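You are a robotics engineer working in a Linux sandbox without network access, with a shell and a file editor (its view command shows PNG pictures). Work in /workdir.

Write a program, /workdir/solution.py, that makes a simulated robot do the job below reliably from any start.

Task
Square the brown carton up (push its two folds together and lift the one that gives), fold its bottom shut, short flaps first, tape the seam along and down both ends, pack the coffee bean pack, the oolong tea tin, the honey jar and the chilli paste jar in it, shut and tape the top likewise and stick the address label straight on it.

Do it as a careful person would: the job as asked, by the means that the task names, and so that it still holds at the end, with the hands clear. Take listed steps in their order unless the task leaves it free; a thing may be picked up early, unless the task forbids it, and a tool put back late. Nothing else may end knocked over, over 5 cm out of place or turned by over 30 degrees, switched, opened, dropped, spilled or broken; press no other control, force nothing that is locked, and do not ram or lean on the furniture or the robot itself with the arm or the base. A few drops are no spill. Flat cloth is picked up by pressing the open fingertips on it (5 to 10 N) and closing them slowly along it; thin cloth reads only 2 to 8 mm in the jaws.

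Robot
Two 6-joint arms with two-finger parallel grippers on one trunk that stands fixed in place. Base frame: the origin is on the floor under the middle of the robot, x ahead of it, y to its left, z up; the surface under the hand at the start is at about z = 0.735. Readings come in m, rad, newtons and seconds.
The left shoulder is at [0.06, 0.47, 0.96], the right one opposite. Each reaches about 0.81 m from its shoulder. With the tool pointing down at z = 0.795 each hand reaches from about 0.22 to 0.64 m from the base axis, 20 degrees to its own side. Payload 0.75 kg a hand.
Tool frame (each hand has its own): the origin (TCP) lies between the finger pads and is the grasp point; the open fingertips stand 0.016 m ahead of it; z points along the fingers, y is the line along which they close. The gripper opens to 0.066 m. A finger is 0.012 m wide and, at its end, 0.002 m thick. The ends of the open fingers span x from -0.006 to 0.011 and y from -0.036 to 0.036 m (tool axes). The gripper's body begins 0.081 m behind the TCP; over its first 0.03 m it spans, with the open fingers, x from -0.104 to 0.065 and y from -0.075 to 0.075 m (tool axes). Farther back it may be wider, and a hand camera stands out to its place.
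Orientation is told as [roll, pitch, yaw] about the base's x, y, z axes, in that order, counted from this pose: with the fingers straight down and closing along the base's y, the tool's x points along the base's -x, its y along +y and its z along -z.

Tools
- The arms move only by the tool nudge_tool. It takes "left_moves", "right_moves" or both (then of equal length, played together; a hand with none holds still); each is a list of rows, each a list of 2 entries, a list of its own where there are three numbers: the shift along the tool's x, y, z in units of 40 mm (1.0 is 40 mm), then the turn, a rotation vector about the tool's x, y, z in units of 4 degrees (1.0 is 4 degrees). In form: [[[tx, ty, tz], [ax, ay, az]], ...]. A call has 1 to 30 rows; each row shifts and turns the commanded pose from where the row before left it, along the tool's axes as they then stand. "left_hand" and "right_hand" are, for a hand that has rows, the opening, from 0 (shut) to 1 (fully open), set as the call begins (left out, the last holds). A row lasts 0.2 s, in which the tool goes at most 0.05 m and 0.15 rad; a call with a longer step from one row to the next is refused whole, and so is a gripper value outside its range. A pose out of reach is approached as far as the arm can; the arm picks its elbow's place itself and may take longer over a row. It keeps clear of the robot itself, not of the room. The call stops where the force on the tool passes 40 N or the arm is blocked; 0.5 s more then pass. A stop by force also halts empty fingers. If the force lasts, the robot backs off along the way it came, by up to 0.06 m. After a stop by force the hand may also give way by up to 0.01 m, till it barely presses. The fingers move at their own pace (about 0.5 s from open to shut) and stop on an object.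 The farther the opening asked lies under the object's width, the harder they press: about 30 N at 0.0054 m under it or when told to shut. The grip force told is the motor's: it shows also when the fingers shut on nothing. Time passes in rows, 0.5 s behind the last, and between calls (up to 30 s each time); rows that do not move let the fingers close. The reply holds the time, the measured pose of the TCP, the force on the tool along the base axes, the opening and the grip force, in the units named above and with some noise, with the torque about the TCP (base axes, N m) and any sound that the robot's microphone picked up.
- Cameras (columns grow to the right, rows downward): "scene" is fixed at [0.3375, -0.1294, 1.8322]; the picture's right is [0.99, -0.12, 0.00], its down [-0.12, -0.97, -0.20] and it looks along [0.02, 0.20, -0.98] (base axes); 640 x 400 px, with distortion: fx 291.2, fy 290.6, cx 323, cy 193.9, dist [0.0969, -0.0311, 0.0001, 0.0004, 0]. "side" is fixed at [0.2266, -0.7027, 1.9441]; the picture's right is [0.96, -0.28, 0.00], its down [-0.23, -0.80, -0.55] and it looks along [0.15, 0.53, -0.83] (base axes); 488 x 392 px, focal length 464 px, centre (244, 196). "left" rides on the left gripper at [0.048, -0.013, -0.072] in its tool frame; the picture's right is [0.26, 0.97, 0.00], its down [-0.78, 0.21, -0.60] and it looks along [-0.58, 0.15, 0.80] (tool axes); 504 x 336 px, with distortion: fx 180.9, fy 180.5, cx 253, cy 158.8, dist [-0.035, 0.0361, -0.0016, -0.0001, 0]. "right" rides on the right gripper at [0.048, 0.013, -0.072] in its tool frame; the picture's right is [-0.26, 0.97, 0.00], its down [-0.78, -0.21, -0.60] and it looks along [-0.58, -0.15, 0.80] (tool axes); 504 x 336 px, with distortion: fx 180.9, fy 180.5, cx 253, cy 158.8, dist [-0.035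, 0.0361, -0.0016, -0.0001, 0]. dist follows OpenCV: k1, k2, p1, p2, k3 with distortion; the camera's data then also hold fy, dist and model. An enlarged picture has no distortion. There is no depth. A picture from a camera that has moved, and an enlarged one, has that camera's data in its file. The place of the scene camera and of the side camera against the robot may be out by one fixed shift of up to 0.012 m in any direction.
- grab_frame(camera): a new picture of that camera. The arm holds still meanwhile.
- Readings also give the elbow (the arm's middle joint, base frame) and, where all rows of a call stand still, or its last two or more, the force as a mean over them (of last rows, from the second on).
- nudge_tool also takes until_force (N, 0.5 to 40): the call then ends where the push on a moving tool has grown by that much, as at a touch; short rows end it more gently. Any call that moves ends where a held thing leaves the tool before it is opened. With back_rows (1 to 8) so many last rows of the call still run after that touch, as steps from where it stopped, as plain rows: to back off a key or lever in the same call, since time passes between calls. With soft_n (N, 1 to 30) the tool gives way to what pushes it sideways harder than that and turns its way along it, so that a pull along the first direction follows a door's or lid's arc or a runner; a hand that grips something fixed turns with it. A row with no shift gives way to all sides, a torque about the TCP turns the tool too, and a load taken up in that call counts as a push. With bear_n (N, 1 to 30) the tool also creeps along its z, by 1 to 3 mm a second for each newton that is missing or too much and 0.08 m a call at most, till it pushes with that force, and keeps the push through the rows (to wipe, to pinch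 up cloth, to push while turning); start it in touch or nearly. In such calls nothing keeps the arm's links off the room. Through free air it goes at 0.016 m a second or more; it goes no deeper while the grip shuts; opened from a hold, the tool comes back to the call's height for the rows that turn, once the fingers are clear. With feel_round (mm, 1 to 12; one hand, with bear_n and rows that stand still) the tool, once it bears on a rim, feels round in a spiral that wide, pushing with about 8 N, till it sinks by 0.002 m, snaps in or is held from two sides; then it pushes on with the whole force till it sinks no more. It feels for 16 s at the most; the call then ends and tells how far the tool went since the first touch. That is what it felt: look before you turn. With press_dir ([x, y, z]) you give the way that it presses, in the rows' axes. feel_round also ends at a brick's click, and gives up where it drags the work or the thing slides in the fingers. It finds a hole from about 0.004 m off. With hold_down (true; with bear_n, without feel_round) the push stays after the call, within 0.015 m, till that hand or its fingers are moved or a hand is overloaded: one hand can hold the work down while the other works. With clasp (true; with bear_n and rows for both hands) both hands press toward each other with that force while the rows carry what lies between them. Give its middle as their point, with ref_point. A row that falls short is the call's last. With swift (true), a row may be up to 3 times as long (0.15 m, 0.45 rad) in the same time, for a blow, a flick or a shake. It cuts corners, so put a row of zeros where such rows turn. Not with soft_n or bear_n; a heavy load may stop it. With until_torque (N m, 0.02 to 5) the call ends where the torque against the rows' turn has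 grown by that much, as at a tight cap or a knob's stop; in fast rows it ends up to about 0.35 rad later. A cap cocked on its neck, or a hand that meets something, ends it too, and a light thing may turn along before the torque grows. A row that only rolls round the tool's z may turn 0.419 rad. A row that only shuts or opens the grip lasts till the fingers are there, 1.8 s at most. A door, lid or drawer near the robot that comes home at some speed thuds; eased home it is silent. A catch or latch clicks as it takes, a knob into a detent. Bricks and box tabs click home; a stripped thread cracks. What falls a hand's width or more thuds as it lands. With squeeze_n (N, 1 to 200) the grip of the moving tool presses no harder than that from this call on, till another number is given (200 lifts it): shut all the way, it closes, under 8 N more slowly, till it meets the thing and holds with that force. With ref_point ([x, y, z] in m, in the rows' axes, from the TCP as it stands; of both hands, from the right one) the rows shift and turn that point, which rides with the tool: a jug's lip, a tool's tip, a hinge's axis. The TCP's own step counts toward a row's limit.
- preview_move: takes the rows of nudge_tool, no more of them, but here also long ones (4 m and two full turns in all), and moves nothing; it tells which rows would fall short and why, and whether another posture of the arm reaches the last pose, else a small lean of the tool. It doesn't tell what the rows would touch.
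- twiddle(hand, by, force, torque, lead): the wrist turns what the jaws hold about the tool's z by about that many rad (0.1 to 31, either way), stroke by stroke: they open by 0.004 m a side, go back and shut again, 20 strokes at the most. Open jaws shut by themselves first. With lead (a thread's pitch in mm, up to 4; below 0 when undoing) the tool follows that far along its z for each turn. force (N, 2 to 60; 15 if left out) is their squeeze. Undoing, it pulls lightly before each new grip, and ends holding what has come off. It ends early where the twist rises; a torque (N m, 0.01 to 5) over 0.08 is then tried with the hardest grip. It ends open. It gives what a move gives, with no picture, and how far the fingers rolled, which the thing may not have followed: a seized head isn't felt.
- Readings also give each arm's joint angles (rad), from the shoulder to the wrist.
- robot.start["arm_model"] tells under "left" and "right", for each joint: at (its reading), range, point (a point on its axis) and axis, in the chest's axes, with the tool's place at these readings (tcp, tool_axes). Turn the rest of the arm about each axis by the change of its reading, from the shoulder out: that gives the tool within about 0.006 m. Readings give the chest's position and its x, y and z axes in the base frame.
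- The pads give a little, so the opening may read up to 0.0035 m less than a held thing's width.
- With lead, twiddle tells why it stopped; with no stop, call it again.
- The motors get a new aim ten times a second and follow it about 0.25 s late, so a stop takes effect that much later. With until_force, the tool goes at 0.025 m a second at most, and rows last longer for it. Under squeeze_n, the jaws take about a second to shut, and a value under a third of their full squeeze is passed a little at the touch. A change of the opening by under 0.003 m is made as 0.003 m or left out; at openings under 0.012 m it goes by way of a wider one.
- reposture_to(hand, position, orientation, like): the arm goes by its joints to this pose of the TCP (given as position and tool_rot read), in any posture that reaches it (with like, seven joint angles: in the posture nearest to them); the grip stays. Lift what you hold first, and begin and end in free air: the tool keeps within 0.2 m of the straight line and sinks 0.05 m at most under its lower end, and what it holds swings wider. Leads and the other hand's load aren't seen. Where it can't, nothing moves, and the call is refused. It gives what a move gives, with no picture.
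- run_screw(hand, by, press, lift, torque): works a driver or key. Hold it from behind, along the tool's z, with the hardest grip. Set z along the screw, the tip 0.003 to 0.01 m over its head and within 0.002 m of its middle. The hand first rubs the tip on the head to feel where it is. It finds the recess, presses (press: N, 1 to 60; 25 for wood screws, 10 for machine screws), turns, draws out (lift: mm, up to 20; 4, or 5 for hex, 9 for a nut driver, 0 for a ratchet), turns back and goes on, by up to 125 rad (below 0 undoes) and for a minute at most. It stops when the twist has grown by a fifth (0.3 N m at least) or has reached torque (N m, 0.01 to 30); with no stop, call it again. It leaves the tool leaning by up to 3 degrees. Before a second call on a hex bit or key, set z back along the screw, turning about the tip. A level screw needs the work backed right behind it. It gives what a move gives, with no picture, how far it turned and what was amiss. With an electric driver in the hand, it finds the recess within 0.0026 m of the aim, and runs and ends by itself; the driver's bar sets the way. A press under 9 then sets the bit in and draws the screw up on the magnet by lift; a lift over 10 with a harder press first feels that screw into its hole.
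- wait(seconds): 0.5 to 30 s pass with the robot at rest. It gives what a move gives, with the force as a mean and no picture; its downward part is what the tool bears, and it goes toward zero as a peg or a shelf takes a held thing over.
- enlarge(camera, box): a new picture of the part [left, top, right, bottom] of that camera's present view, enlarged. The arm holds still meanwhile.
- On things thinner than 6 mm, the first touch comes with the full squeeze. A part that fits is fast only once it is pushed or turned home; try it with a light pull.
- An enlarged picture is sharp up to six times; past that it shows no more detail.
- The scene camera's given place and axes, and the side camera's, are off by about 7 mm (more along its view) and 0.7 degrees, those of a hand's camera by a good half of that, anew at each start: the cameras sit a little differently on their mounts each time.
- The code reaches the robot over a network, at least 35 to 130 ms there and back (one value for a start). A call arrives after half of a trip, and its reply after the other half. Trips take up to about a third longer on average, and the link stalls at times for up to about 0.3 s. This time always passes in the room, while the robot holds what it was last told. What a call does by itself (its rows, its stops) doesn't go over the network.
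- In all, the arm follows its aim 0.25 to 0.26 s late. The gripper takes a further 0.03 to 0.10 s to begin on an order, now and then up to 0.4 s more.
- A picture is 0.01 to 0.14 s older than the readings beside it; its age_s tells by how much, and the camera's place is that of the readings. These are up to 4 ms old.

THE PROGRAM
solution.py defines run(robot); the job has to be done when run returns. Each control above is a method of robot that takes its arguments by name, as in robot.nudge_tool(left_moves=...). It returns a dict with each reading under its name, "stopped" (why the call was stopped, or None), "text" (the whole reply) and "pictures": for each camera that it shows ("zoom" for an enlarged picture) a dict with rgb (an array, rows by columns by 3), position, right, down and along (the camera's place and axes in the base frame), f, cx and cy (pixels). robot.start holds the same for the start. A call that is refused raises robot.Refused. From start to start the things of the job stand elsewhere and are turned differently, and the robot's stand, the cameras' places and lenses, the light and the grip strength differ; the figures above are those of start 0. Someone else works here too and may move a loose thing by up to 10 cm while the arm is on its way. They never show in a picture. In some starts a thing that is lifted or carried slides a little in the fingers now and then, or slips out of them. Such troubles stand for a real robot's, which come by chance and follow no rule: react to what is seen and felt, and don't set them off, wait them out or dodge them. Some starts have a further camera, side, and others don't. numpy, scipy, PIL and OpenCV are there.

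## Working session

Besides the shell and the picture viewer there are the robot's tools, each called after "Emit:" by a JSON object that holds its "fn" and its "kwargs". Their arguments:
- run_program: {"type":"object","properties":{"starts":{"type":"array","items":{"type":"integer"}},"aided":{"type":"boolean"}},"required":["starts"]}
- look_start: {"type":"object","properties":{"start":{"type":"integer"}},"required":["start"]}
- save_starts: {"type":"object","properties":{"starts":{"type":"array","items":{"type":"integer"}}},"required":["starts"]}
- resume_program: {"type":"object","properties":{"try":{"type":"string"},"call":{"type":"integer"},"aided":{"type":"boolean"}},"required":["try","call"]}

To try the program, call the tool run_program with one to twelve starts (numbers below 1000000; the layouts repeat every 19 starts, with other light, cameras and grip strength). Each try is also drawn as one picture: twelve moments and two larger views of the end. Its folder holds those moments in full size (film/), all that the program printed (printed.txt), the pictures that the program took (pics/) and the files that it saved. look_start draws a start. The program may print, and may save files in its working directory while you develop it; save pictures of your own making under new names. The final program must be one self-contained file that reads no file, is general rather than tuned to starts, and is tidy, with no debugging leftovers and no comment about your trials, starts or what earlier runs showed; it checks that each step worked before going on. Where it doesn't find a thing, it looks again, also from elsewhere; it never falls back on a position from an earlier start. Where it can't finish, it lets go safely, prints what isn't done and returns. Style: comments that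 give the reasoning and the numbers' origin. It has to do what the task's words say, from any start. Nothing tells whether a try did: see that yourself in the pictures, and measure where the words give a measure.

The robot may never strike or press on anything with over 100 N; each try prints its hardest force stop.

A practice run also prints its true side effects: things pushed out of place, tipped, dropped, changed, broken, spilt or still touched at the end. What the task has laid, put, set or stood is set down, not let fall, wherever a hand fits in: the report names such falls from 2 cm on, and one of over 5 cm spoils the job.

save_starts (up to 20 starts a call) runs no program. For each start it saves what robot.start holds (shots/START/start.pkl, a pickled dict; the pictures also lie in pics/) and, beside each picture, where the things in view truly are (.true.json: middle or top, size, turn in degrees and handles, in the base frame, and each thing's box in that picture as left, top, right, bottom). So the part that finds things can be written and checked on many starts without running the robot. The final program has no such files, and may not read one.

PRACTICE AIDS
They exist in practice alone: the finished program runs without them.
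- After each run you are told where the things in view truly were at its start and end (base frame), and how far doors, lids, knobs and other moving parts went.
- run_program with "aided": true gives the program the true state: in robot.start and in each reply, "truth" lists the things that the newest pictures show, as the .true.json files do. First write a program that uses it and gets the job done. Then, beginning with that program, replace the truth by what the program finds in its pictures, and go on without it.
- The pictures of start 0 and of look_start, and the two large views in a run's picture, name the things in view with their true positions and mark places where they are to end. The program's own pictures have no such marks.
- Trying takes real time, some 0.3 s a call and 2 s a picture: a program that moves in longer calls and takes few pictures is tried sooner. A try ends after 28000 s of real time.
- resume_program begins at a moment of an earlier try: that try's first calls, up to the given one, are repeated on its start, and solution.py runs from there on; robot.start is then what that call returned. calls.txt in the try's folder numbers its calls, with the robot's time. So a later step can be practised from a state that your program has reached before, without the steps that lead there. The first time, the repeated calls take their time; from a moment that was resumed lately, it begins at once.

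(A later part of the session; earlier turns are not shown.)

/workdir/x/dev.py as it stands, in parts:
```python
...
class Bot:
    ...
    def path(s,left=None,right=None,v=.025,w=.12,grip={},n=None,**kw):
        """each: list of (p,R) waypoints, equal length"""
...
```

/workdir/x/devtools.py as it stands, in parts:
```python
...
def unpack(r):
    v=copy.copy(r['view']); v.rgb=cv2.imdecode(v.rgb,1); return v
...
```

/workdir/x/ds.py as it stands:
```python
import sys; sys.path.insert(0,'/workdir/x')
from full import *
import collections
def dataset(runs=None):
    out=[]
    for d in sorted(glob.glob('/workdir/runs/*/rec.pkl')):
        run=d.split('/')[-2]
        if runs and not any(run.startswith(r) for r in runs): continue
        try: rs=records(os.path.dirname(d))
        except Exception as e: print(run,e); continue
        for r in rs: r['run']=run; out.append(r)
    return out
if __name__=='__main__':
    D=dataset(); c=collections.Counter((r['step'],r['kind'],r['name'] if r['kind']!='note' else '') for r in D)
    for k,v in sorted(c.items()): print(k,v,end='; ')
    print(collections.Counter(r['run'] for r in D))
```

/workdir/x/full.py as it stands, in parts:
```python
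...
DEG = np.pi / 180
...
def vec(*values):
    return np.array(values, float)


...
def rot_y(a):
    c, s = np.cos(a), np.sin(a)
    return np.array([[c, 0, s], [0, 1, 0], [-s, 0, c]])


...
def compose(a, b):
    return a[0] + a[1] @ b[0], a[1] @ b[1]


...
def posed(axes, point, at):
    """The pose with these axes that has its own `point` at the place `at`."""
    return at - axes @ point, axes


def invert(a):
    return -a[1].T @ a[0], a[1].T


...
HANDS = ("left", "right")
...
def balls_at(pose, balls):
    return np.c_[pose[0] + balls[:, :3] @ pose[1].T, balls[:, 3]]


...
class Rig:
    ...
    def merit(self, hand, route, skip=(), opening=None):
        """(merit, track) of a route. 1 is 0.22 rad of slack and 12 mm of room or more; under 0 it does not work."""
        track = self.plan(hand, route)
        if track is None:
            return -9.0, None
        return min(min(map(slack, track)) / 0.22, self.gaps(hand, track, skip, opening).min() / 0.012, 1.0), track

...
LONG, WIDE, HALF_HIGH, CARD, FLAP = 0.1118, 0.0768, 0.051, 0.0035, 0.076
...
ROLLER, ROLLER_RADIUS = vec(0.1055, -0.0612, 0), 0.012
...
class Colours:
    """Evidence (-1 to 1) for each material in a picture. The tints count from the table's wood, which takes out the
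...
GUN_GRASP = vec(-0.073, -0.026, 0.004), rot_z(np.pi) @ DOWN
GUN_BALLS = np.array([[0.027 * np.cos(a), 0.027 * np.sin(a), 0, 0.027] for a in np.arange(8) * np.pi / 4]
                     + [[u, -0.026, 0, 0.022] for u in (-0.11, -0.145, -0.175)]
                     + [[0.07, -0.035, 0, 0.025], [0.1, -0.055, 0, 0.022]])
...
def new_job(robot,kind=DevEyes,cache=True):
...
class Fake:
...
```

View /workdir/v/m.png

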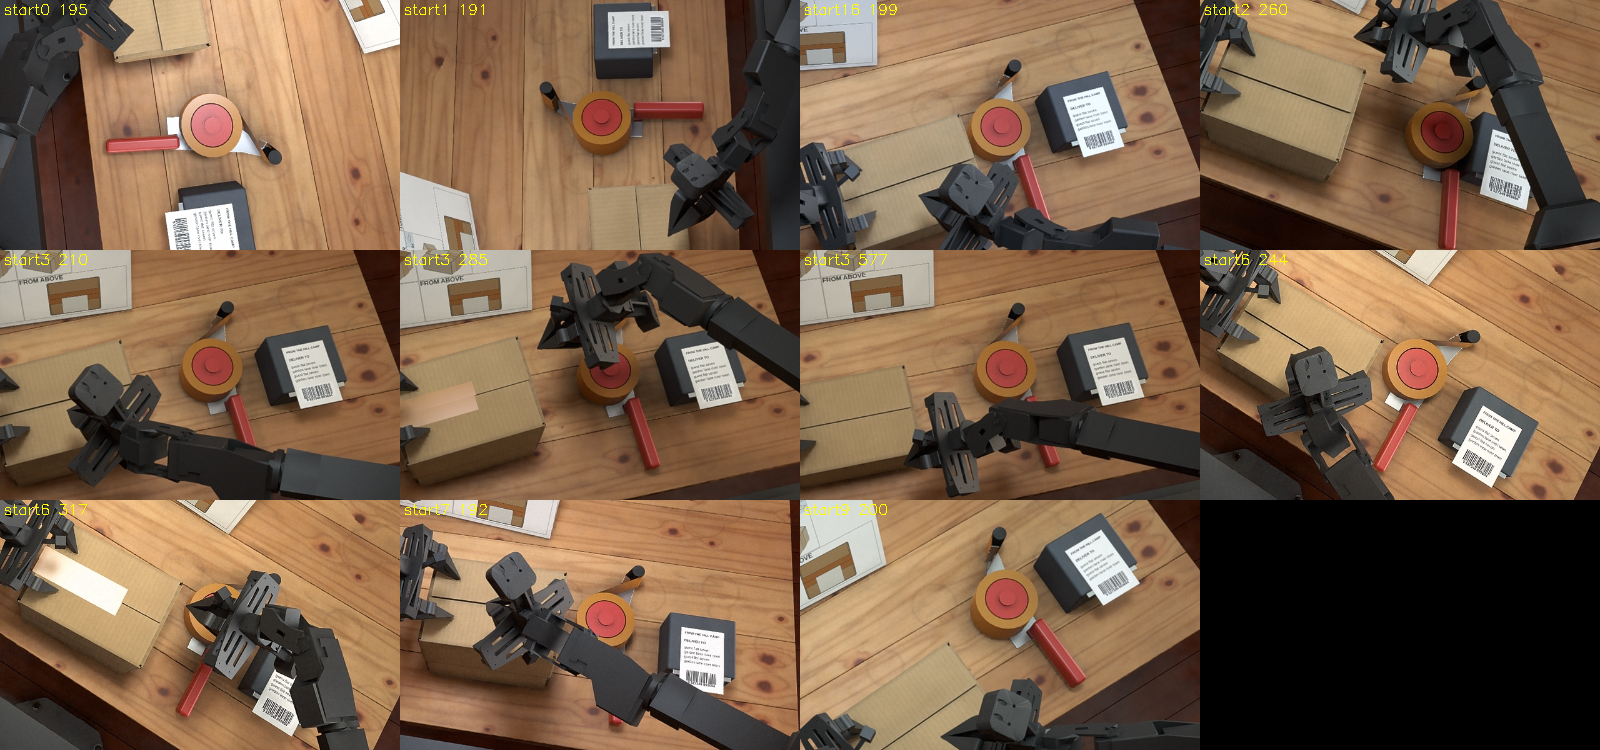

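```bash
cd /workdir && f(){ grep -v "^CK\|CHOICE.* 1.0 " | sed 's/up \[0 0 0 0\] low \[0 0 0 0\]//; s/low \[[^]]*\]//; s/array//g; s/  */ /g; s/\[ /[/g; s/approached as far as the arm can//' | cut -c1-200; }; sed -n '/STEP tape1/,$p' runs/100_start16/log.txt | f | head -24 | tail -16; echo; grep -B1 "force" runs/100_start9/log.txt | f; sed -n '/STEP tape1/,$p' runs/100_start9/log.txt | f | head -24 | tail -17; grep -c reposture runs/100_start*/log.txt; sed -n '/^class Arm/,/^class Rig/p' src/b_rig.py
```

```text
 CARTON [0.405 0.012 0.912] yaw 4.0 tilt 0 skew 2 up [88 90 90 90] off [0 0 0]
 GUN phi 2.8 at [-0.0719 -0.026 0.0058] wobble [2.9 0.9] res [0. -1. 0. -0. 0. -1.] w 0.0217
 #219 heard: rip
 > #220 on wall: [0.405 0.012 0.912] yaw 4.1 tilt 0 skew 2 up [88 90 90 90] [4 -2 19] [2 -12 -2] [0.0653, 0.0217]
 #221 heard: rip
#223 t=357.6 r [0.41 -0.143 1.119] e[-63 -33 -330] r[143.8 22.3 -31. ] F[-1.7 -10.9 -2.2] w0.0217 33.0 q[1.2 0.65 2.3 -2.07 1.09 -0.66]
 !! ['tape', 'strip', 'swing'] ["right hand out of reach, : row 22 (row 22: the arm would meet the robot's body; short by 0.017 m and 0.087 rad)", 'heard: snap']
 REFUSED reposture right [1.1337 0.0728 1.927 -1.7842 1.1146 2.0853] [1.1969 0.65 2.2983 -2.0722 1.0873 -0.6598] it found no way there; nothing moved
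#224 t=358.5 r [0.41 -0.143 1.119] e[-63 -33 -330] r[143.8 22.3 -31. ] F[-1.6 -10. -1.9] w0.0217 33.0 q[1.2 0.65 2.3 -2.07 1.09 -0.66]
 !! ['tape', 'strip', 'swing'] ["right hand out of reach, : row 1 (row 1: the arm would meet the robot's body; short by 0.025 m and 0.122 rad)"]
 REFUSED reposture right [1.1337 0.0728 1.927 -1.7842 1.1146 2.0853] [1.1973 0.6507 2.2979 -2.072 1.0873 -0.6595] it found no way there; nothing moved
#225 t=359.5 r [0.41 -0.143 1.119] e[-63 -33 -330] r[143.8 22.2 -31.1] F[-2.1 -10.8 -1.5] w0.0217 33.3 q[1.2 0.65 2.3 -2.07 1.09 -0.66]
 !! ['tape', 'strip', 'swing'] ["right hand out of reach, : row 1 (row 1: the arm would meet the robot's body; short by 0.025 m and 0.122 rad)"]
 REFUSED reposture right [1.1337 0.0728 1.927 -1.7842 1.1146 2.0853] [1.1978 0.6502 2.2963 -2.0685 1.0854 -0.6616] it found no way there; nothing moved
TROUBLE tape1 the right arm does not get into the posture it needs
 > #226 trouble: [0.41 0.041 0.912] yaw 2.3 tilt 0 skew 3 up [87 90 90 90] [11 4 19] [0 0 0] [0.0655, 0.0217]

#229 t=345.7 r [0.41 -0.171 1.119] e[-51 -65 -320] r[136.4 27. -31.8] F[1. 0.1 -8. ] w0.0218 25.2 q[1.04 0.58 2.47 -2.14 1.09 -0.67]
 !! ['tape', 'strip', 'swing'] ['heard: snap', 'stopped in row 22 (right hand): the force on the tool passed its limit at 41 N (the readings are from after the stop); the commanded pose is now the mea
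 GUN phi 2.5 at [-0.0716 -0.026 0.0059] wobble [0.7 -0.2] res [0. -1. 0. -0. 0. -1.] w 0.0218
 #225 heard: rip
 > #226 on wall: [0.408 -0.016 0.912] yaw 3.2 tilt 0 skew 1 up [88 90 90 90] [3 -3 19] [3 -11 1] [0.065, 0.0218]
 #227 heard: rip
#229 t=345.7 r [0.41 -0.171 1.119] e[-51 -65 -320] r[136.4 27. -31.8] F[1. 0.1 -8. ] w0.0218 25.2 q[1.04 0.58 2.47 -2.14 1.09 -0.67]
 !! ['tape', 'strip', 'swing'] ['heard: snap', 'stopped in row 22 (right hand): the force on the tool passed its limit at 41 N (the readings are from after the stop); the commanded pose is now the mea
 REFUSED reposture right [1.0555 -0.0469 2.0837 -1.8033 0.9852 2.1802] [1.0449 0.5807 2.4704 -2.1442 1.0862 -0.6679] it found no way there; nothing moved
#230 t=350.2 r [0.41 -0.171 1.119] e[-73 170 -226] r[-109.8 -24.7 21.1] F[0.7 1. -2.4] w0.0224 24.8 q[1.32 0.64 1.87 -1.97 1.07 0.68]
 !! ['tape', 'strip', 'swing'] ['stopped in row 20 (right hand): the arm was blocked; the commanded pose is now the measured one']
#231 t=352.2 r [0.41 -0.171 1.119] e[3 0 -12] r[-0.7 1.2 -0.7] F[2.5 3.5 -4.6] w0.0218 24.5 q[1.05 -0.02 2.09 -1.79 0.99 2.18]
 !! ['tape', 'strip', 'swing'] ['reposture']
 GUN phi 38.2 at [-0.0704 -0.026 0.0084] wobble [0.1 -2.8] res [-1. 0. 1. 0. 0. -1.] w 0.0218
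 > #239 rolled: [0.427 0.14 0.912] yaw -7.1 tilt 0 skew 3 up [65 72 89 89] [20 6 36] [0 0 -2] [0.0659, 0.0218]
 GUN phi 38.0 at [-0.0704 -0.026 0.0086] wobble [-0.3 0. ] res [0. 0. 1. -0. 0. -1.] w 0.0218
 CHOICE put the tape gun back 0.72 0
 CARTON [0.426 0.133 0.912] yaw -7.0 tilt 0 skew 3 up [51 53 89 89] off [18 149 0]
TROUBLE tape1 DEV: carton is not as expected: [0.408 -0.016 0.912] yaw 3.2 tilt 0 skew 1 up [88 90 90 90] 
runs/100_start0/log.txt:1
runs/100_start1/log.txt:0
runs/100_start16/log.txt:3
runs/100_start2/log.txt:0
runs/100_start3/log.txt:1
runs/100_start6/log.txt:1
runs/100_start7/log.txt:0
runs/100_start9/log.txt:2
class Arm:
    """What is known of one arm. True joint angles are the readings plus `offset`."""

    def __init__(self, hand, reading):
        self.hand = hand
        self.offset = np.zeros(6)
        self.base = np.zeros(3)         # by how much the shoulder stands off its given place
        self.trim = np.zeros((6, 2))    # for each joint: the bias and the friction that it shows beyond the figures
        self.doubt = np.tile(np.diag([0.4 * DEG, 0.15 * DEG]) ** 2, (6, 1, 1))     # and their covariance
        self.load = NO_BALLS            # what the hand carries
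        self.restart(reading)

    def restart(self, reading):
        """At the start and after a stop the robot's commanded pose is the measured one."""
        self.goal = reading             # the joint readings that are aimed at
        self.command = forward(self.hand, reading)      # copy of the robot's commanded pose, from which its rows count
        self.way = np.zeros(6)          # -1..1 for each joint: the side of its friction that it leans on
        self.doubt[:, 0, 0] += (0.3 * DEG) ** 2

    def aim(self, q):
        """Makes q the goal and returns the pose to command for it."""
        self.way = np.clip(self.way + np.clip((q - self.goal) / (0.06 * DEG), -1, 1), -1, 1)
        self.doubt[:, 0, 0] += (0.07 * DEG) ** 2 * np.abs(q - self.goal).max() / DEG / 3
        self.goal = q
        elbow, wrist, (tcp, _) = links(self.hand, q)
        lever = (0.5 * elbow + 0.5 * wrist + 0.25 * tcp - 1.25 * SHOULDER[self.hand]) @ rot_z(SIGN[self.hand] * q[0])[:, 0]
        friction = FRICTION + FRICTION_PER_LEVER * lever + self.trim[:, 1]
        return forward(self.hand, q + friction * self.way - SAG - SAG_PER_LEVER * lever + self.trim[:, 0])

    def learn(self, reading, before):
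        """A Kalman step on the trim, from the joints that were sliding in a free move or fell short of their goal."""
        for j, miss in enumerate(np.clip(self.goal - reading, -1.5 * DEG, 1.5 * DEG)):
            way = self.way[j]
            if abs(way) == 1 and (miss * way > 0 or (reading[j] - before[j]) * way > 0.2 * DEG):
                seen = self.doubt[j] @ vec(1, way)
                gain = seen / (seen @ vec(1, way) + (0.12 * DEG) ** 2)
                self.trim[j] += gain * miss
                self.doubt[j] += np.diag([(0.08 * DEG) ** 2, 0]) - np.outer(gain, seen)

    def tool(self, q):
        """The true pose of the tool at the joint readings q."""
        return shifted(forward(self.hand, q + self.offset), self.base)

    def postures(self, pose):
        return [q - self.offset for q in postures(self.hand, shifted(pose, -self.base))]

    def solve(self, pose, near):
        """Joint readings for a true pose, in the posture nearest to `near`; None if there is none."""
        return min(self.postures(pose), key=lambda q: np.abs(q - near).sum(), default=None)

    def track(self, poses, start):
        """Joint readings along closely spaced poses; None where the arm cannot follow them without a jump."""
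        out = []
        for pose in poses:
            q = self.solve(pose, start)
            if q is None or slack(q) < 0.04 or np.abs(q - start).max() > 0.7:
                return None
            out.append(q)
            start = q
        return out

    @staticmethod
    def sweep(start, end):
        """Closely spaced joint readings from start to end, each joint turning its own way.

        Rows tell only the tool's pose, which does not fix the forearm's roll while the wrist is straight. So that roll
        waits there, the hand's roll standing in for it, and the straight wrist itself is stepped over in one row."""
        track = np.linspace(start, end, 400)
        share = np.cumsum(np.clip(np.abs(track[:, 4]) - 0.1, 0.001, 0.4))
        late = start[3] + (end[3] - start[3]) * (share - share[0]) / (share[-1] - share[0]) - track[:, 3]
        track += np.outer(late, vec(0, 0, 0, 1, 0, -1))
        kept = [start]
        for q in track[np.abs(track[:, 4]) > 0.045]:
            if np.abs(q - kept[-1]).max() > 0.085 or abs(q[4]) < 0.05 < abs(kept[-1][4]) or q[4] * kept[-1][4] < 0:
                kept.append(q)
        return np.array(kept[1:] + [end])

    def balls(self, q, opening):
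        """Hand, load and forearm at the joint readings q."""
        elbow, wrist, tool = links(self.hand, q + self.offset)
        forearm = [[*(wrist + (elbow - wrist) * t), 0.04] for t in (0.2, 0.4, 0.6, 0.8, 1.0)]
        return np.r_[balls_at(tool, np.r_[hand_balls(opening), self.load]), forearm] + [*self.base, 0]


class Rig:
```

```bash
cd /workdir && cat > x/k26.py <<'E'
import sys,os; os.environ['DRY']='1'; os.chdir('/tmp'); sys.path.insert(0,'/workdir/x')
from full import *
job=new_job(Fake(7)); rig=job.rig; arm=rig.arms['right']
wall = -(LONG + CARD / 2 + ROLLER_RADIUS)
for h,x,y in [(.912,.4,-.015),(.912,.425,.02),(.912,.4,.11),(.838,.4,.0),(.838,.425,.02),(.838,.4,.14)]:
  print(h,x,y)
  for phi in (0,10,20,30,40,50):
    top=vec(x,y,h),np.eye(3); grasp=GUN_GRASP[0],rot_y(-phi*DEG)@GUN_GRASP[1]; arm.load=balls_at(invert(grasp),GUN_BALLS)
    def gun(s, z, lean):
        u = -Z * np.cos(lean * DEG) - Y * np.sin(lean * DEG)
        return compose(top, compose(posed(np.c_[u, np.cross(u, X), -X], ROLLER, vec(0, s, z + CARD)), grasp))
    W=[gun(wall - 0.025, -0.035, -56), gun(wall + 0.014, -0.035, -56), gun(wall, 0.03, -56)]
    T=[gun(-0.104, 0.03, -5), gun(-0.104, 0, -5), gun(0.025, 0, -10)]
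    sk=[n for n in rig.room.things if n!='platform']+list(HANDS)
    out=[rig.merit('right',r,sk,.022) for r in (W,T,W+[gun(wall+.01,.03,-30)]+T)]
    print('  ',phi,[round(float(m),2) for m,_ in out],*[np.round(t[i],1) if t else None for (_,t),i in zip(out,(-1,0))], out[2][1] and np.round(min(abs(q[4]) for q in out[2][1]),2))
E
python3 x/k26.py; grep -n "LIMITS\|RANGE\|def slack" -A3 src/a_math.py | head -30
```

```text
0.912 0.4 -0.015
   0 [1.0, 1.0, 1.0] [ 0.9 -0.1  2.6 -2.2  1.2 -2.6] [ 1.1  0.   2.   1.4 -1.2 -1. ] 1.14
   10 [1.0, 1.0, 1.0] [ 0.8 -0.2  2.6  0.8 -0.9  0.5] [ 1.1 -0.   2.  -1.6  1.1  2. ] 0.88
   20 [1.0, 1.0, 1.0] [ 0.6 -0.3  2.7  0.5 -0.6  0.6] [ 1.1 -0.1  1.9 -1.3  1.   1.8] 0.58
   30 [1.0, 1.0, -9.0] [ 0.5 -0.4  2.6  0.  -0.4  1. ] [ 1.1 -0.1  1.8 -1.   1.   1.5] None
   40 [1.0, 1.0, -9.0] [ 0.3 -0.4  2.6  2.2  0.4 -1.3] [ 1.  -0.1  1.7 -0.8  1.1  1.3] None
   50 [1.0, 1.0, 1.0] [ 0.2 -0.3  2.5  1.6  0.5 -0.8] [ 0.9 -0.   1.6 -0.6  1.2  1.1] 0.36
0.912 0.425 0.02
   0 [1.0, 1.0, 1.0] [ 0.9  0.   2.5 -2.2  1.2 -2.7] [ 1.1  0.1  1.9  1.4 -1.2 -1. ] 1.13
   10 [1.0, 1.0, 1.0] [ 0.8 -0.1  2.5  0.8 -0.9  0.5] [ 1.1  0.1  1.8 -1.6  1.1  1.9] 0.89
   20 [1.0, 1.0, 1.0] [ 0.7 -0.2  2.5  0.6 -0.7  0.6] [ 1.1  0.1  1.7 -1.3  1.   1.7] 0.61
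   30 [1.0, 1.0, 0.99] [ 0.5 -0.2  2.5  0.2 -0.4  0.9] [ 1.   0.1  1.6 -1.   1.   1.5] 0.32
   40 [0.99, 1.0, -9.0] [ 0.4 -0.2  2.5 -0.6 -0.3  1.6] [ 1.   0.1  1.5 -0.8  1.1  1.3] None
   50 [1.0, 1.0, 0.91] [ 0.3 -0.2  2.4  1.8  0.4 -0.8] [ 0.9  0.1  1.4 -0.5  1.2  1.1] 0.3
0.912 0.4 0.11
   0 [1.0, 1.0, 1.0] [ 1.1  0.2  2.2  1.2 -1.3  0.3] [ 1.3  0.4  1.5 -1.7  1.3  2. ] 1.26
   10 [1.0, 1.0, 1.0] [ 1.1  0.1  2.3  1.1 -1.1  0.3] [ 1.3  0.3  1.5 -1.5  1.2  1.8] 1.05
   20 [1.0, 1.0, 1.0] [ 1.  -0.   2.3  1.  -0.8  0.3] [ 1.2  0.3  1.4 -1.2  1.2  1.7] 0.81
   30 [1.0, 1.0, 1.0] [ 0.9 -0.1  2.4  0.9 -0.6  0.4] [ 1.2  0.3  1.3 -1.   1.2  1.5] 0.54
   40 [0.93, -9.0, -9.0] [ 0.8 -0.1  2.4  0.6 -0.3  0.6] None None
   50 [0.33, -9.0, -9.0] [ 0.7 -0.2  2.3 -0.7 -0.2  1.8] None None
0.838 0.4 0.0
   0 [-1.17, 1.0, -1.17] [ 0.9  0.3  2.6 -2.2  1.4 -2.4] [ 1.2  0.2  2.1  1.3 -1.3 -0.7] 1.27
   10 [-0.55, 1.0, -0.55] [ 0.8  0.2  2.7 -2.4  1.2 -2.4] [ 1.2  0.1  2.1  1.5 -1.1 -0.9] 1.03
   20 [1.0, 1.0, 1.0] [ 0.7  0.   2.7  0.5 -1.   0.8] [ 1.1  0.1  2.  -1.5  1.   2. ] 0.77
   30 [1.0, 1.0, 1.0] [ 0.5 -0.   2.7  0.1 -0.8  1. ] [ 1.1  0.   1.9 -1.2  0.9  1.8] 0.47
   40 [1.0, 1.0, -9.0] [ 0.4 -0.1  2.7 -0.4 -0.6  1.3] [ 1.   0.   1.8 -0.9  0.9  1.5] None
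   50 [1.0, 1.0, -9.0] [ 0.2 -0.1  2.6  2.2  0.6 -1.4] [ 1.   0.   1.7 -0.6  1.   1.3] None
0.838 0.425 0.02
   0 [0.92, 1.0, 0.92] [ 0.9  0.3  2.5 -2.2  1.4 -2.4] [ 1.1  0.3  2.   1.3 -1.2 -0.8] 1.22
   10 [1.0, 1.0, 1.0] [ 0.8  0.2  2.5 -2.4  1.2 -2.4] [ 1.1  0.2  1.9  1.5 -1.1 -0.9] 0.99
   20 [1.0, 1.0, 1.0] [ 0.7  0.1  2.6  0.5 -1.   0.8] [ 1.1  0.1  1.9 -1.5  1.   2. ] 0.74
   30 [1.0, 1.0, 1.0] [ 0.5  0.   2.6  0.1 -0.8  1. ] [ 1.   0.1  1.8 -1.2  0.9  1.7] 0.46
   40 [1.0, 1.0, -9.0] [ 0.4 -0.   2.6 -0.3 -0.6  1.3] [ 1.   0.1  1.7 -0.9  0.9  1.5] None
   50 [1.0, 1.0, -9.0] [ 0.3 -0.   2.5  2.3  0.6 -1.4] [ 0.9  0.1  1.6 -0.6  1.   1.2] None
0.838 0.4 0.14
   0 [-1.17, 0.81, -1.17] [ 1.2  0.5  2.1 -1.9  1.4 -2.7] [ 1.3  0.6  1.5 -1.7  1.3  2.2] 1.31
   10 [-0.55, 1.0, -0.55] [ 1.1  0.4  2.2 -2.   1.2 -2.6] [ 1.3  0.5  1.5 -1.5  1.2  2. ] 1.12
   20 [1.0, 1.0, 1.0] [ 1.1  0.3  2.3 -2.2  1.  -2.6] [ 1.3  0.5  1.4 -1.3  1.2  1.8] 0.9
   30 [1.0, 1.0, 1.0] [ 1.   0.2  2.4  0.7 -0.8  0.6] [ 1.2  0.4  1.3 -1.1  1.1  1.7] 0.66
   40 [1.0, -9.0, -9.0] [ 0.9  0.1  2.4  0.4 -0.6  0.8] None None
   50 [1.0, -9.0, -9.0] [ 0.7  0.1  2.3 -0.1 -0.4  1.2] None None
188:def slack(q):
189-    """How far (rad) a posture is from the joints' ends, the stretched elbow and the straight (singular) wrist."""
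190-    return float(min((q - JOINT_LOW).min(), (JOINT_HIGH - q).min(), q[2] - 0.36, abs(q[4]) - 0.1))
```

```bash
cd /workdir
cat > x/k27.py <<'E'
import sys; sys.path.insert(0,'/workdir/x')
from ds import *
D=[r for r in dataset(['100']) if r['name']=='carton' and r['true']]
want=[('0','square',6),('9','line1',0),('2','carry1',0),('6','long1',0),('1','long1',1),('16','tape1',0),('7','tape1',3),('3','up2',0),('3','splay',0),('3','honey',0),('3','long2',0),('3','tape2',0)]
ims=[]
for s,step,i in want:
    c=[r for r in D if r['run'].endswith('start'+s) and r['step']==step]; r=c[min(i,len(c)-1)]
    v=unpack(r); im=v.rgb[:,100:540].copy() if v.rgb.shape[1]==640 else cv2.resize(v.rgb,(640,400))[:,100:540].copy(); cv2.putText(im,f"{s} {step} {v.rgb.shape}",(3,14),0,.5,(255,255,0),1); ims.append(im)
cv2.imwrite('/workdir/v/m.png',np.vstack([np.hstack(ims[i:i+4]) for i in range(0,len(ims),4)])[...,::-1])
E
python3 x/k27.py; grep -B3 -A3 "MOVED carton" runs/100_start3/log.txt | cut -c1-200
```

```text
   !! ['begin', 'travel', 'swing'] ['stopped in row 10 (right hand): the held thing left the tool; the commanded pose is now the measured one']
#396 t=668.5 r [ 0.332 -0.031  0.95 ] e[ -7 -12 -21] r[-3.1  1.2  1.1] F[-3.3 -3.4 -0.5] w0.0 16.4 q[0.85 0.28 1.78 0.71 0.68 2.03]
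   !! ['begin', 'travel', 'swing'] ['reposture']
   !! MOVED carton [0.025 0.227]
   CARTON [0.377 0.005 0.838] yaw 10.9 tilt 0 skew -1 up [ -1   1 -30 -31] low [90 90 90 90] off [-7 24  0]
   CHOICE bend the long flaps 1.0 (50, (1, 1))
CK splay 405 t 680.8Traceback (most recent call last):
  File "/workdir/x/k27.py", line 7, in <module>
    c=[r for r in D if r['run'].endswith('start'+s) and r['step']==step]; r=c[min(i,len(c)-1)]
                                                                            ~^^^^^^^^^^^^^^^^^
IndexError: list index out of range
```

View /workdir/v/m.png

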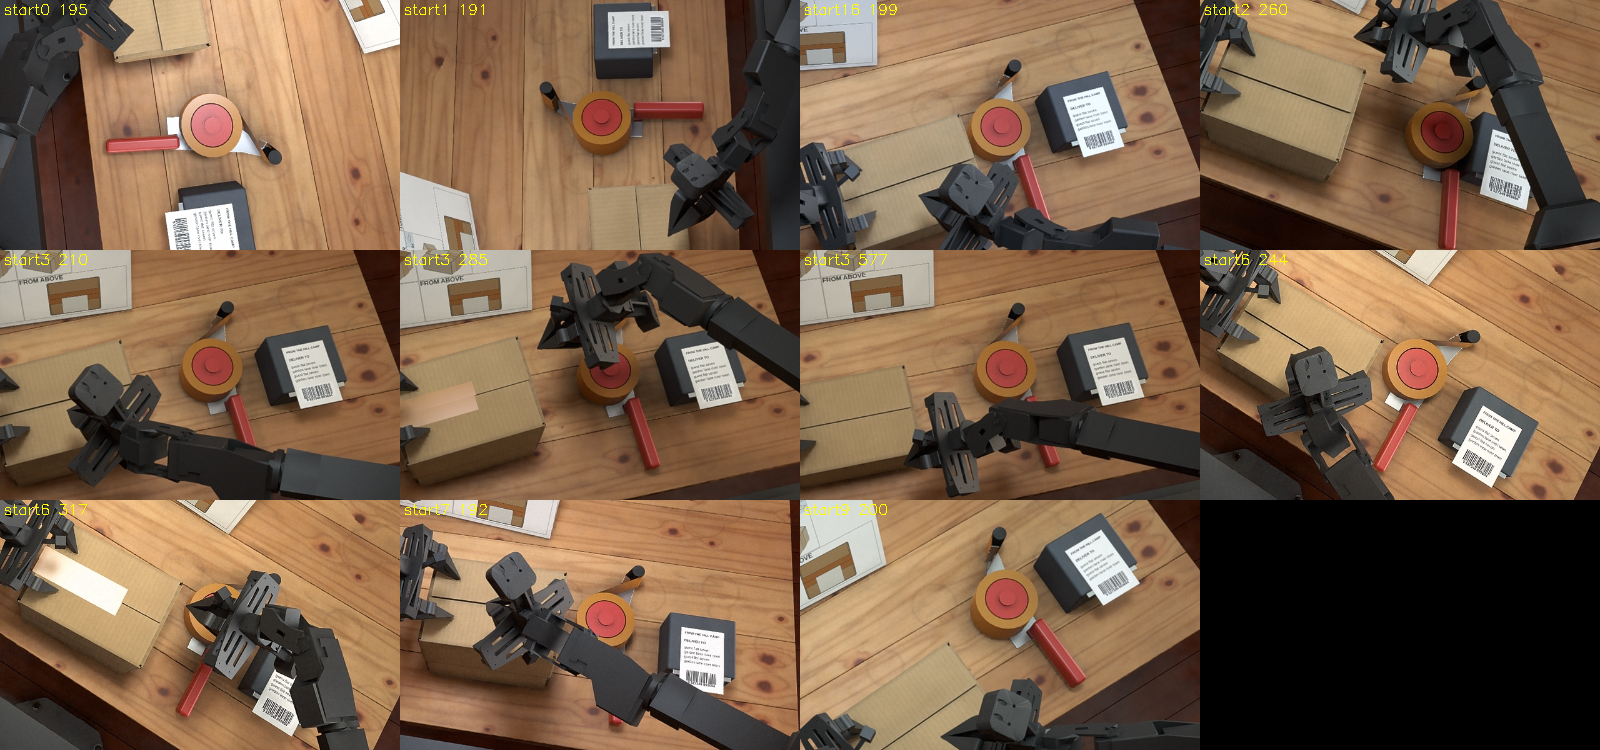

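```bash
cd /workdir && sed -i "s/and r\['true'\]\]/]/" x/k27.py && python3 x/k27.py
```

```text
(no output)
```

View /workdir/v/m.png

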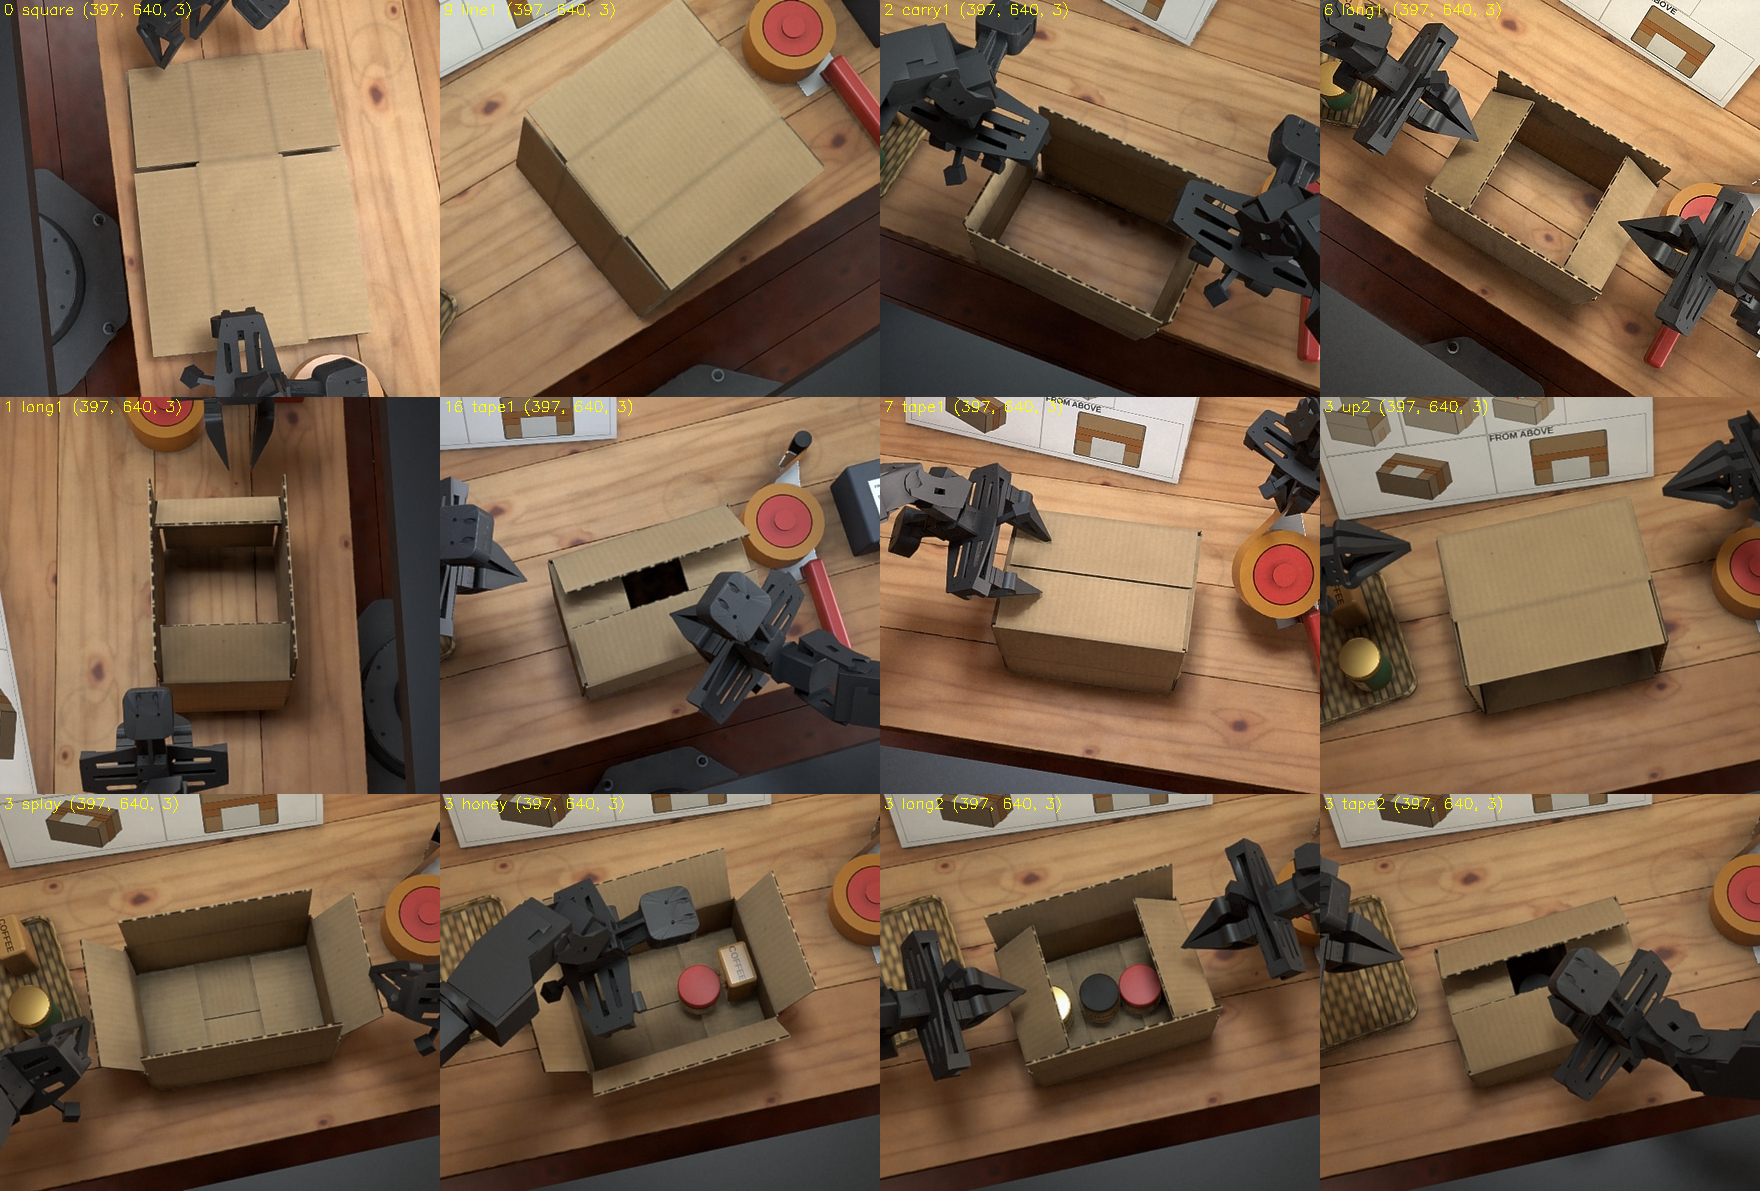

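```bash
cd /workdir && python3 - <<'E'
s=open('x/k27.py').read()
s=s.replace("im=v.rgb[:,100:540].copy() if v.rgb.shape[1]==640 else cv2.resize(v.rgb,(640,400))[:,100:540].copy();","""c=Colours(v.rgb,r['wood']); F=np.dstack([c.light,c.warm*5,c.yellow*2]); g=np.sqrt((cv2.Sobel(F,-1,1,0)**2+cv2.Sobel(F,-1,0,1)**2).sum(-1))/8; im=np.uint8(np.dstack([np.clip(g*2500,0,255)]*2+[c.card*100+128]))[:,100:540].copy(); im=cv2.resize(im,None,fx=.75,fy=.75,interpolation=cv2.INTER_AREA);""")
open('x/k28.py','w').write(s)
E
python3 x/k28.py; sed -n 1,110p src/a_math.py | grep -A4 "^def " | grep -v '^--\|^$' | head -90; sed -n 1,30p src/b_rig.py
```

```text
def vec(*values):
    return np.array(values, float)
def norm(v):
    return float(np.linalg.norm(v))
def unit(v):
    return np.asarray(v, float) / norm(v)
def rot_x(a):
    c, s = np.cos(a), np.sin(a)
    return np.array([[1, 0, 0], [0, c, -s], [0, s, c]])
def rot_y(a):
    c, s = np.cos(a), np.sin(a)
    return np.array([[c, 0, s], [0, 1, 0], [-s, 0, c]])
def rot_z(a):
    c, s = np.cos(a), np.sin(a)
    return np.array([[c, -s, 0], [s, c, 0], [0, 0, 1]])
def rot(v):
    """Rotation matrix of a rotation vector."""
    return cv2.Rodrigues(np.asarray(v, float))[0]
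def rotvec(m):
    return Rotation.from_matrix(m).as_rotvec()
def wrap(a, period=2 * np.pi):
    return (a + period / 2) % period - period / 2
def heading(v):
    return float(np.arctan2(v[1], v[0]))
def axes_zy(z, y):
    """Tool axes with the fingers along z and closing as nearly along y as that allows."""
    z = unit(z)
    y = unit(y - z * (y @ z))
    return np.c_[np.cross(y, z), y, z]
def axes_zx(z, x):
    """Tool axes with the fingers along z and the camera's side as nearly toward x as that allows."""
    return axes_zy(z, np.cross(z, x))
def compose(a, b):
    return a[0] + a[1] @ b[0], a[1] @ b[1]
def place(pose, point):
    """Where a point that is given in a pose's frame lies."""
    return pose[0] + pose[1] @ point
def posed(axes, point, at):
    """The pose with these axes that has its own `point` at the place `at`."""
    return at - axes @ point, axes
def invert(a):
    return -a[1].T @ a[0], a[1].T
def between(a, b, t):
    return a[0] + (b[0] - a[0]) * t, a[1] @ rot(rotvec(a[1].T @ b[1]) * t)
def shifted(pose, d):
    return pose[0] + d, pose[1]
def as_pose(six):
    return six[:3], rot(six[3:6])
def apart(a, b):


# -------------------------------------------------------------------- motion

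# The soft joints come to rest short of their command: by their friction, against the way they last moved, and by
# their sag. Both are added to the command beforehand. The figures are command minus reading in free moves; at the
# shoulder they grow with the lever (m) on which the arm's weight hangs.
FRICTION = vec(0.15, 0.5, 0.4, 0.1, 0.2, 0.1) * DEG
SAG = vec(0, 0, 0.2, 0, 0, 0) * DEG
FRICTION_PER_LEVER = vec(0, 1.4, 0, 0, 0, 0) * DEG
SAG_PER_LEVER = vec(0, 2.2, 0, 0, 0, 0) * DEG
STIFFNESS = vec(170, 140, 240, 52, 140, 13)     # N m/rad: the motors' torque over command minus reading
MAX_OPENING = 0.066
POINT = vec(0, 0, TIP)

# For planning, a hand is a set of balls [x, y, z, radius] in tool axes, after the task's figures and the hand cameras'
# pictures: one finger (counted from its pad), then the rail, the two camera housings, the motor and the wrist.
FINGER_BALLS = np.array([[0, 0.002, 0.012, 0.005], [0, 0.004, 0, 0.008], [0, 0.009, -0.02, 0.014],
                         [0, 0.014, -0.045, 0.02], [0, 0.016, -0.065, 0.022]])
HAND_BALLS = np.array([[0, y, -0.088, 0.026] for y in (-0.054, -0.018, 0.018, 0.054)] + [
    [0.05, 0, -0.08, 0.022], [-0.045, 0, -0.115, 0.025], [-0.082, 0, -0.125, 0.032],
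    [0, 0, -0.125, 0.04], [0, 0, -0.165, 0.036], [0, 0, -0.2, 0.04]])
NO_BALLS = np.zeros((0, 4))


def hand_balls(opening):
    finger = FINGER_BALLS + vec(0, opening / 2, 0, 0)
    return np.r_[finger, finger * vec(1, -1, 1, 1), HAND_BALLS]
```

View /workdir/v/m.png

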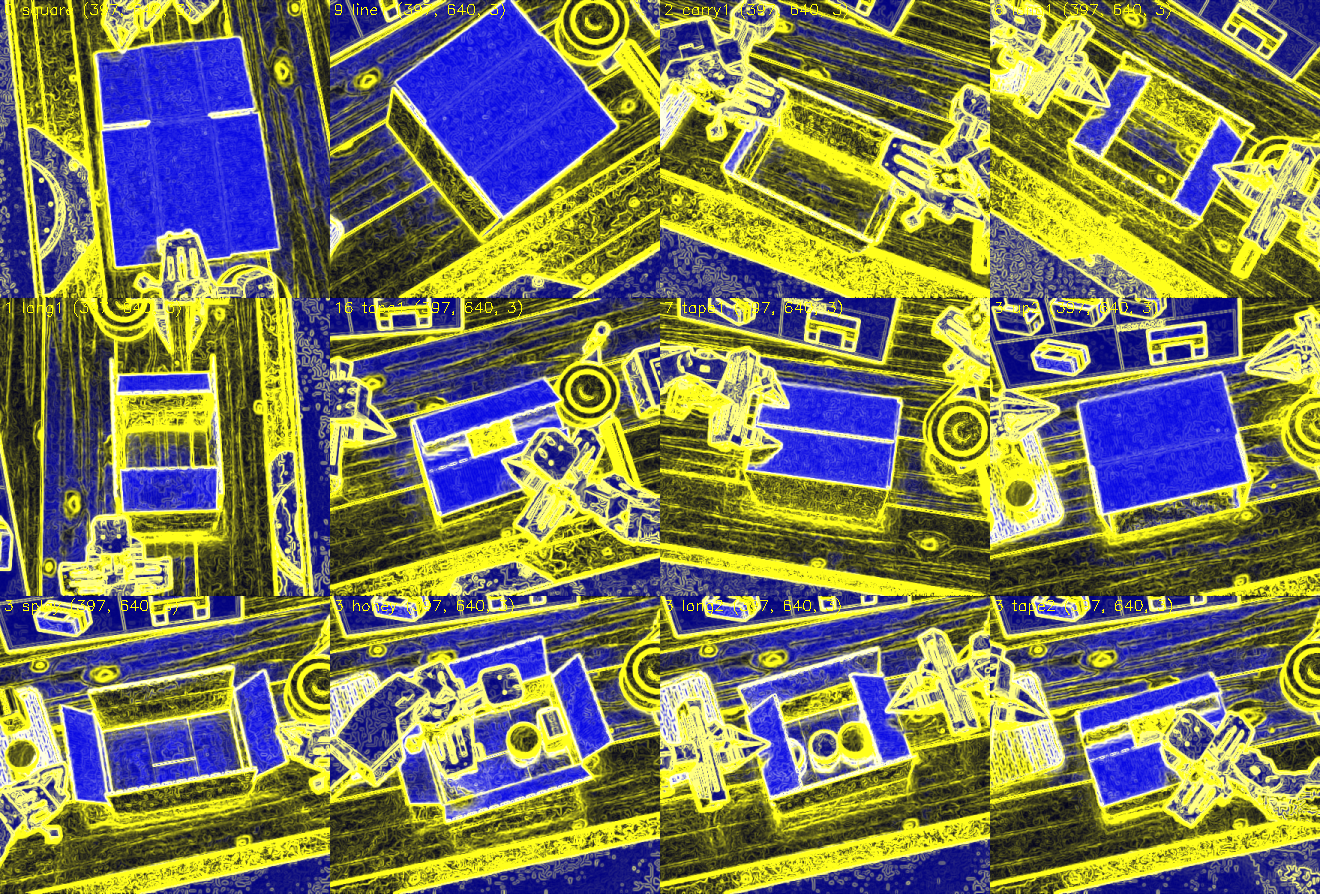

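```bash
cd /workdir && sed -n 110,150p src/a_math.py | grep -A5 "^def \(apart\|nudged\|placed\|block\|circle\|links\)" | grep -v '^--\|^$'; sed -n '/^def balls_at/,/^class Arm/p' src/b_rig.py | head -60; cat build.py | head -30
```

```text
def apart(a, b):
    """Distance and angle between two poses."""
    return norm(a[0] - b[0]), norm(rotvec(a[1].T @ b[1]))
def nudged(pose, change):
    """A pose that is shifted on the table by change[:2] and turned there by change[2]."""
    return pose[0] + vec(*change[:2], 0), rot_z(change[2]) @ pose[1]
def placed(pose, points):
    return pose[0] + points @ pose[1].T
def directions(vectors):
    return vectors / np.linalg.norm(vectors, axis=-1, keepdims=True)
def block(centre, half):
    """The corners of a box."""
    return centre + np.array(list(product((-1, 1), repeat=3))) * half
def circle(centre, radius, count=24):
    """Points on a level circle."""
    angles = np.arange(count) * 2 * np.pi / count
    return centre + radius * np.c_[np.cos(angles), np.sin(angles), 0 * angles]
def balls_at(pose, balls):
    return np.c_[pose[0] + balls[:, :3] @ pose[1].T, balls[:, 3]]


def ball_gap(a, b):
    return float((np.linalg.norm(a[:, None, :3] - b[None, :, :3], axis=2) - a[:, None, 3] - b[None, :, 3]).min())


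class Room:
    """The things to keep clear of, by name. Each is a list of boxes: (pose, half sizes, radius of the upright edges)."""

    def __init__(self):
        self.things = {}
        self.put("table", BASE, (vec(0.6, 0, TABLE - 0.2), vec(0.8, 1.5, 0.2)))
        self.put("platform", BASE, (vec(-0.08, 0, 0.8), vec(0.25, 0.7, 0.08)))      # the plate that bears the arms
        self.put("mast", BASE, (vec(-0.2, 0, 1.2), vec(0.1, 0.2, 0.5)))

    def put(self, name, pose, *boxes):
        """Each box is (centre, half sizes) or (centre, half sizes, radius) in the frame of the pose."""
        self.things[name] = [((place(pose, centre), pose[1]), half, sum(radius)) for centre, half, *radius in boxes]

    def remove(self, *names):
        for name in names:
            self.things.pop(name, None)

    def gaps(self, balls, skip=()):
        """For balls of any array shape: the distance of each from the nearest thing."""
        out = np.inf
        for name, boxes in self.things.items():
            for (centre, axes), half, radius in boxes if name not in skip else ():
                d = np.abs((balls[..., :3] - centre) @ axes) - half + vec(radius, radius, 0)
                beside = np.linalg.norm(np.maximum(d[..., :2], 0), axis=-1) + np.minimum(d[..., :2].max(-1), 0) - radius
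                inside = np.minimum(np.maximum(beside, d[..., 2]), 0)
                out = np.minimum(out, np.hypot(np.maximum(beside, 0), np.maximum(d[..., 2], 0)) + inside)
        return out - balls[..., 3]

    def corners(self, *names):
        return [placed(pose, block(0, half)) for name in names for pose, half, _ in self.things.get(name, ())]


class Arm:
#!/usr/bin/env python3
"""build.py            -> final solution.py (no DEV lines)
   build.py exp.py     -> x/full.py (sources+devtools) and solution.py = experiment importing it"""
import sys,glob,re
src=''.join(open(f).read() for f in sorted(glob.glob('/workdir/src/*.py')))
open('/workdir/x/full.py','w').write(src+'\n'+open('/workdir/x/devtools.py').read())
if len(sys.argv)>1:
    if sys.argv[1]!='-': open('/workdir/solution.py','w').write("import sys; sys.path.insert(0,'/workdir/x')\nfrom full import *\n"+open(sys.argv[1]).read())
else:
    open('/workdir/solution.py','w').write(''.join(l for l in src.splitlines(True) if not l.rstrip().endswith('# DEV')))
```

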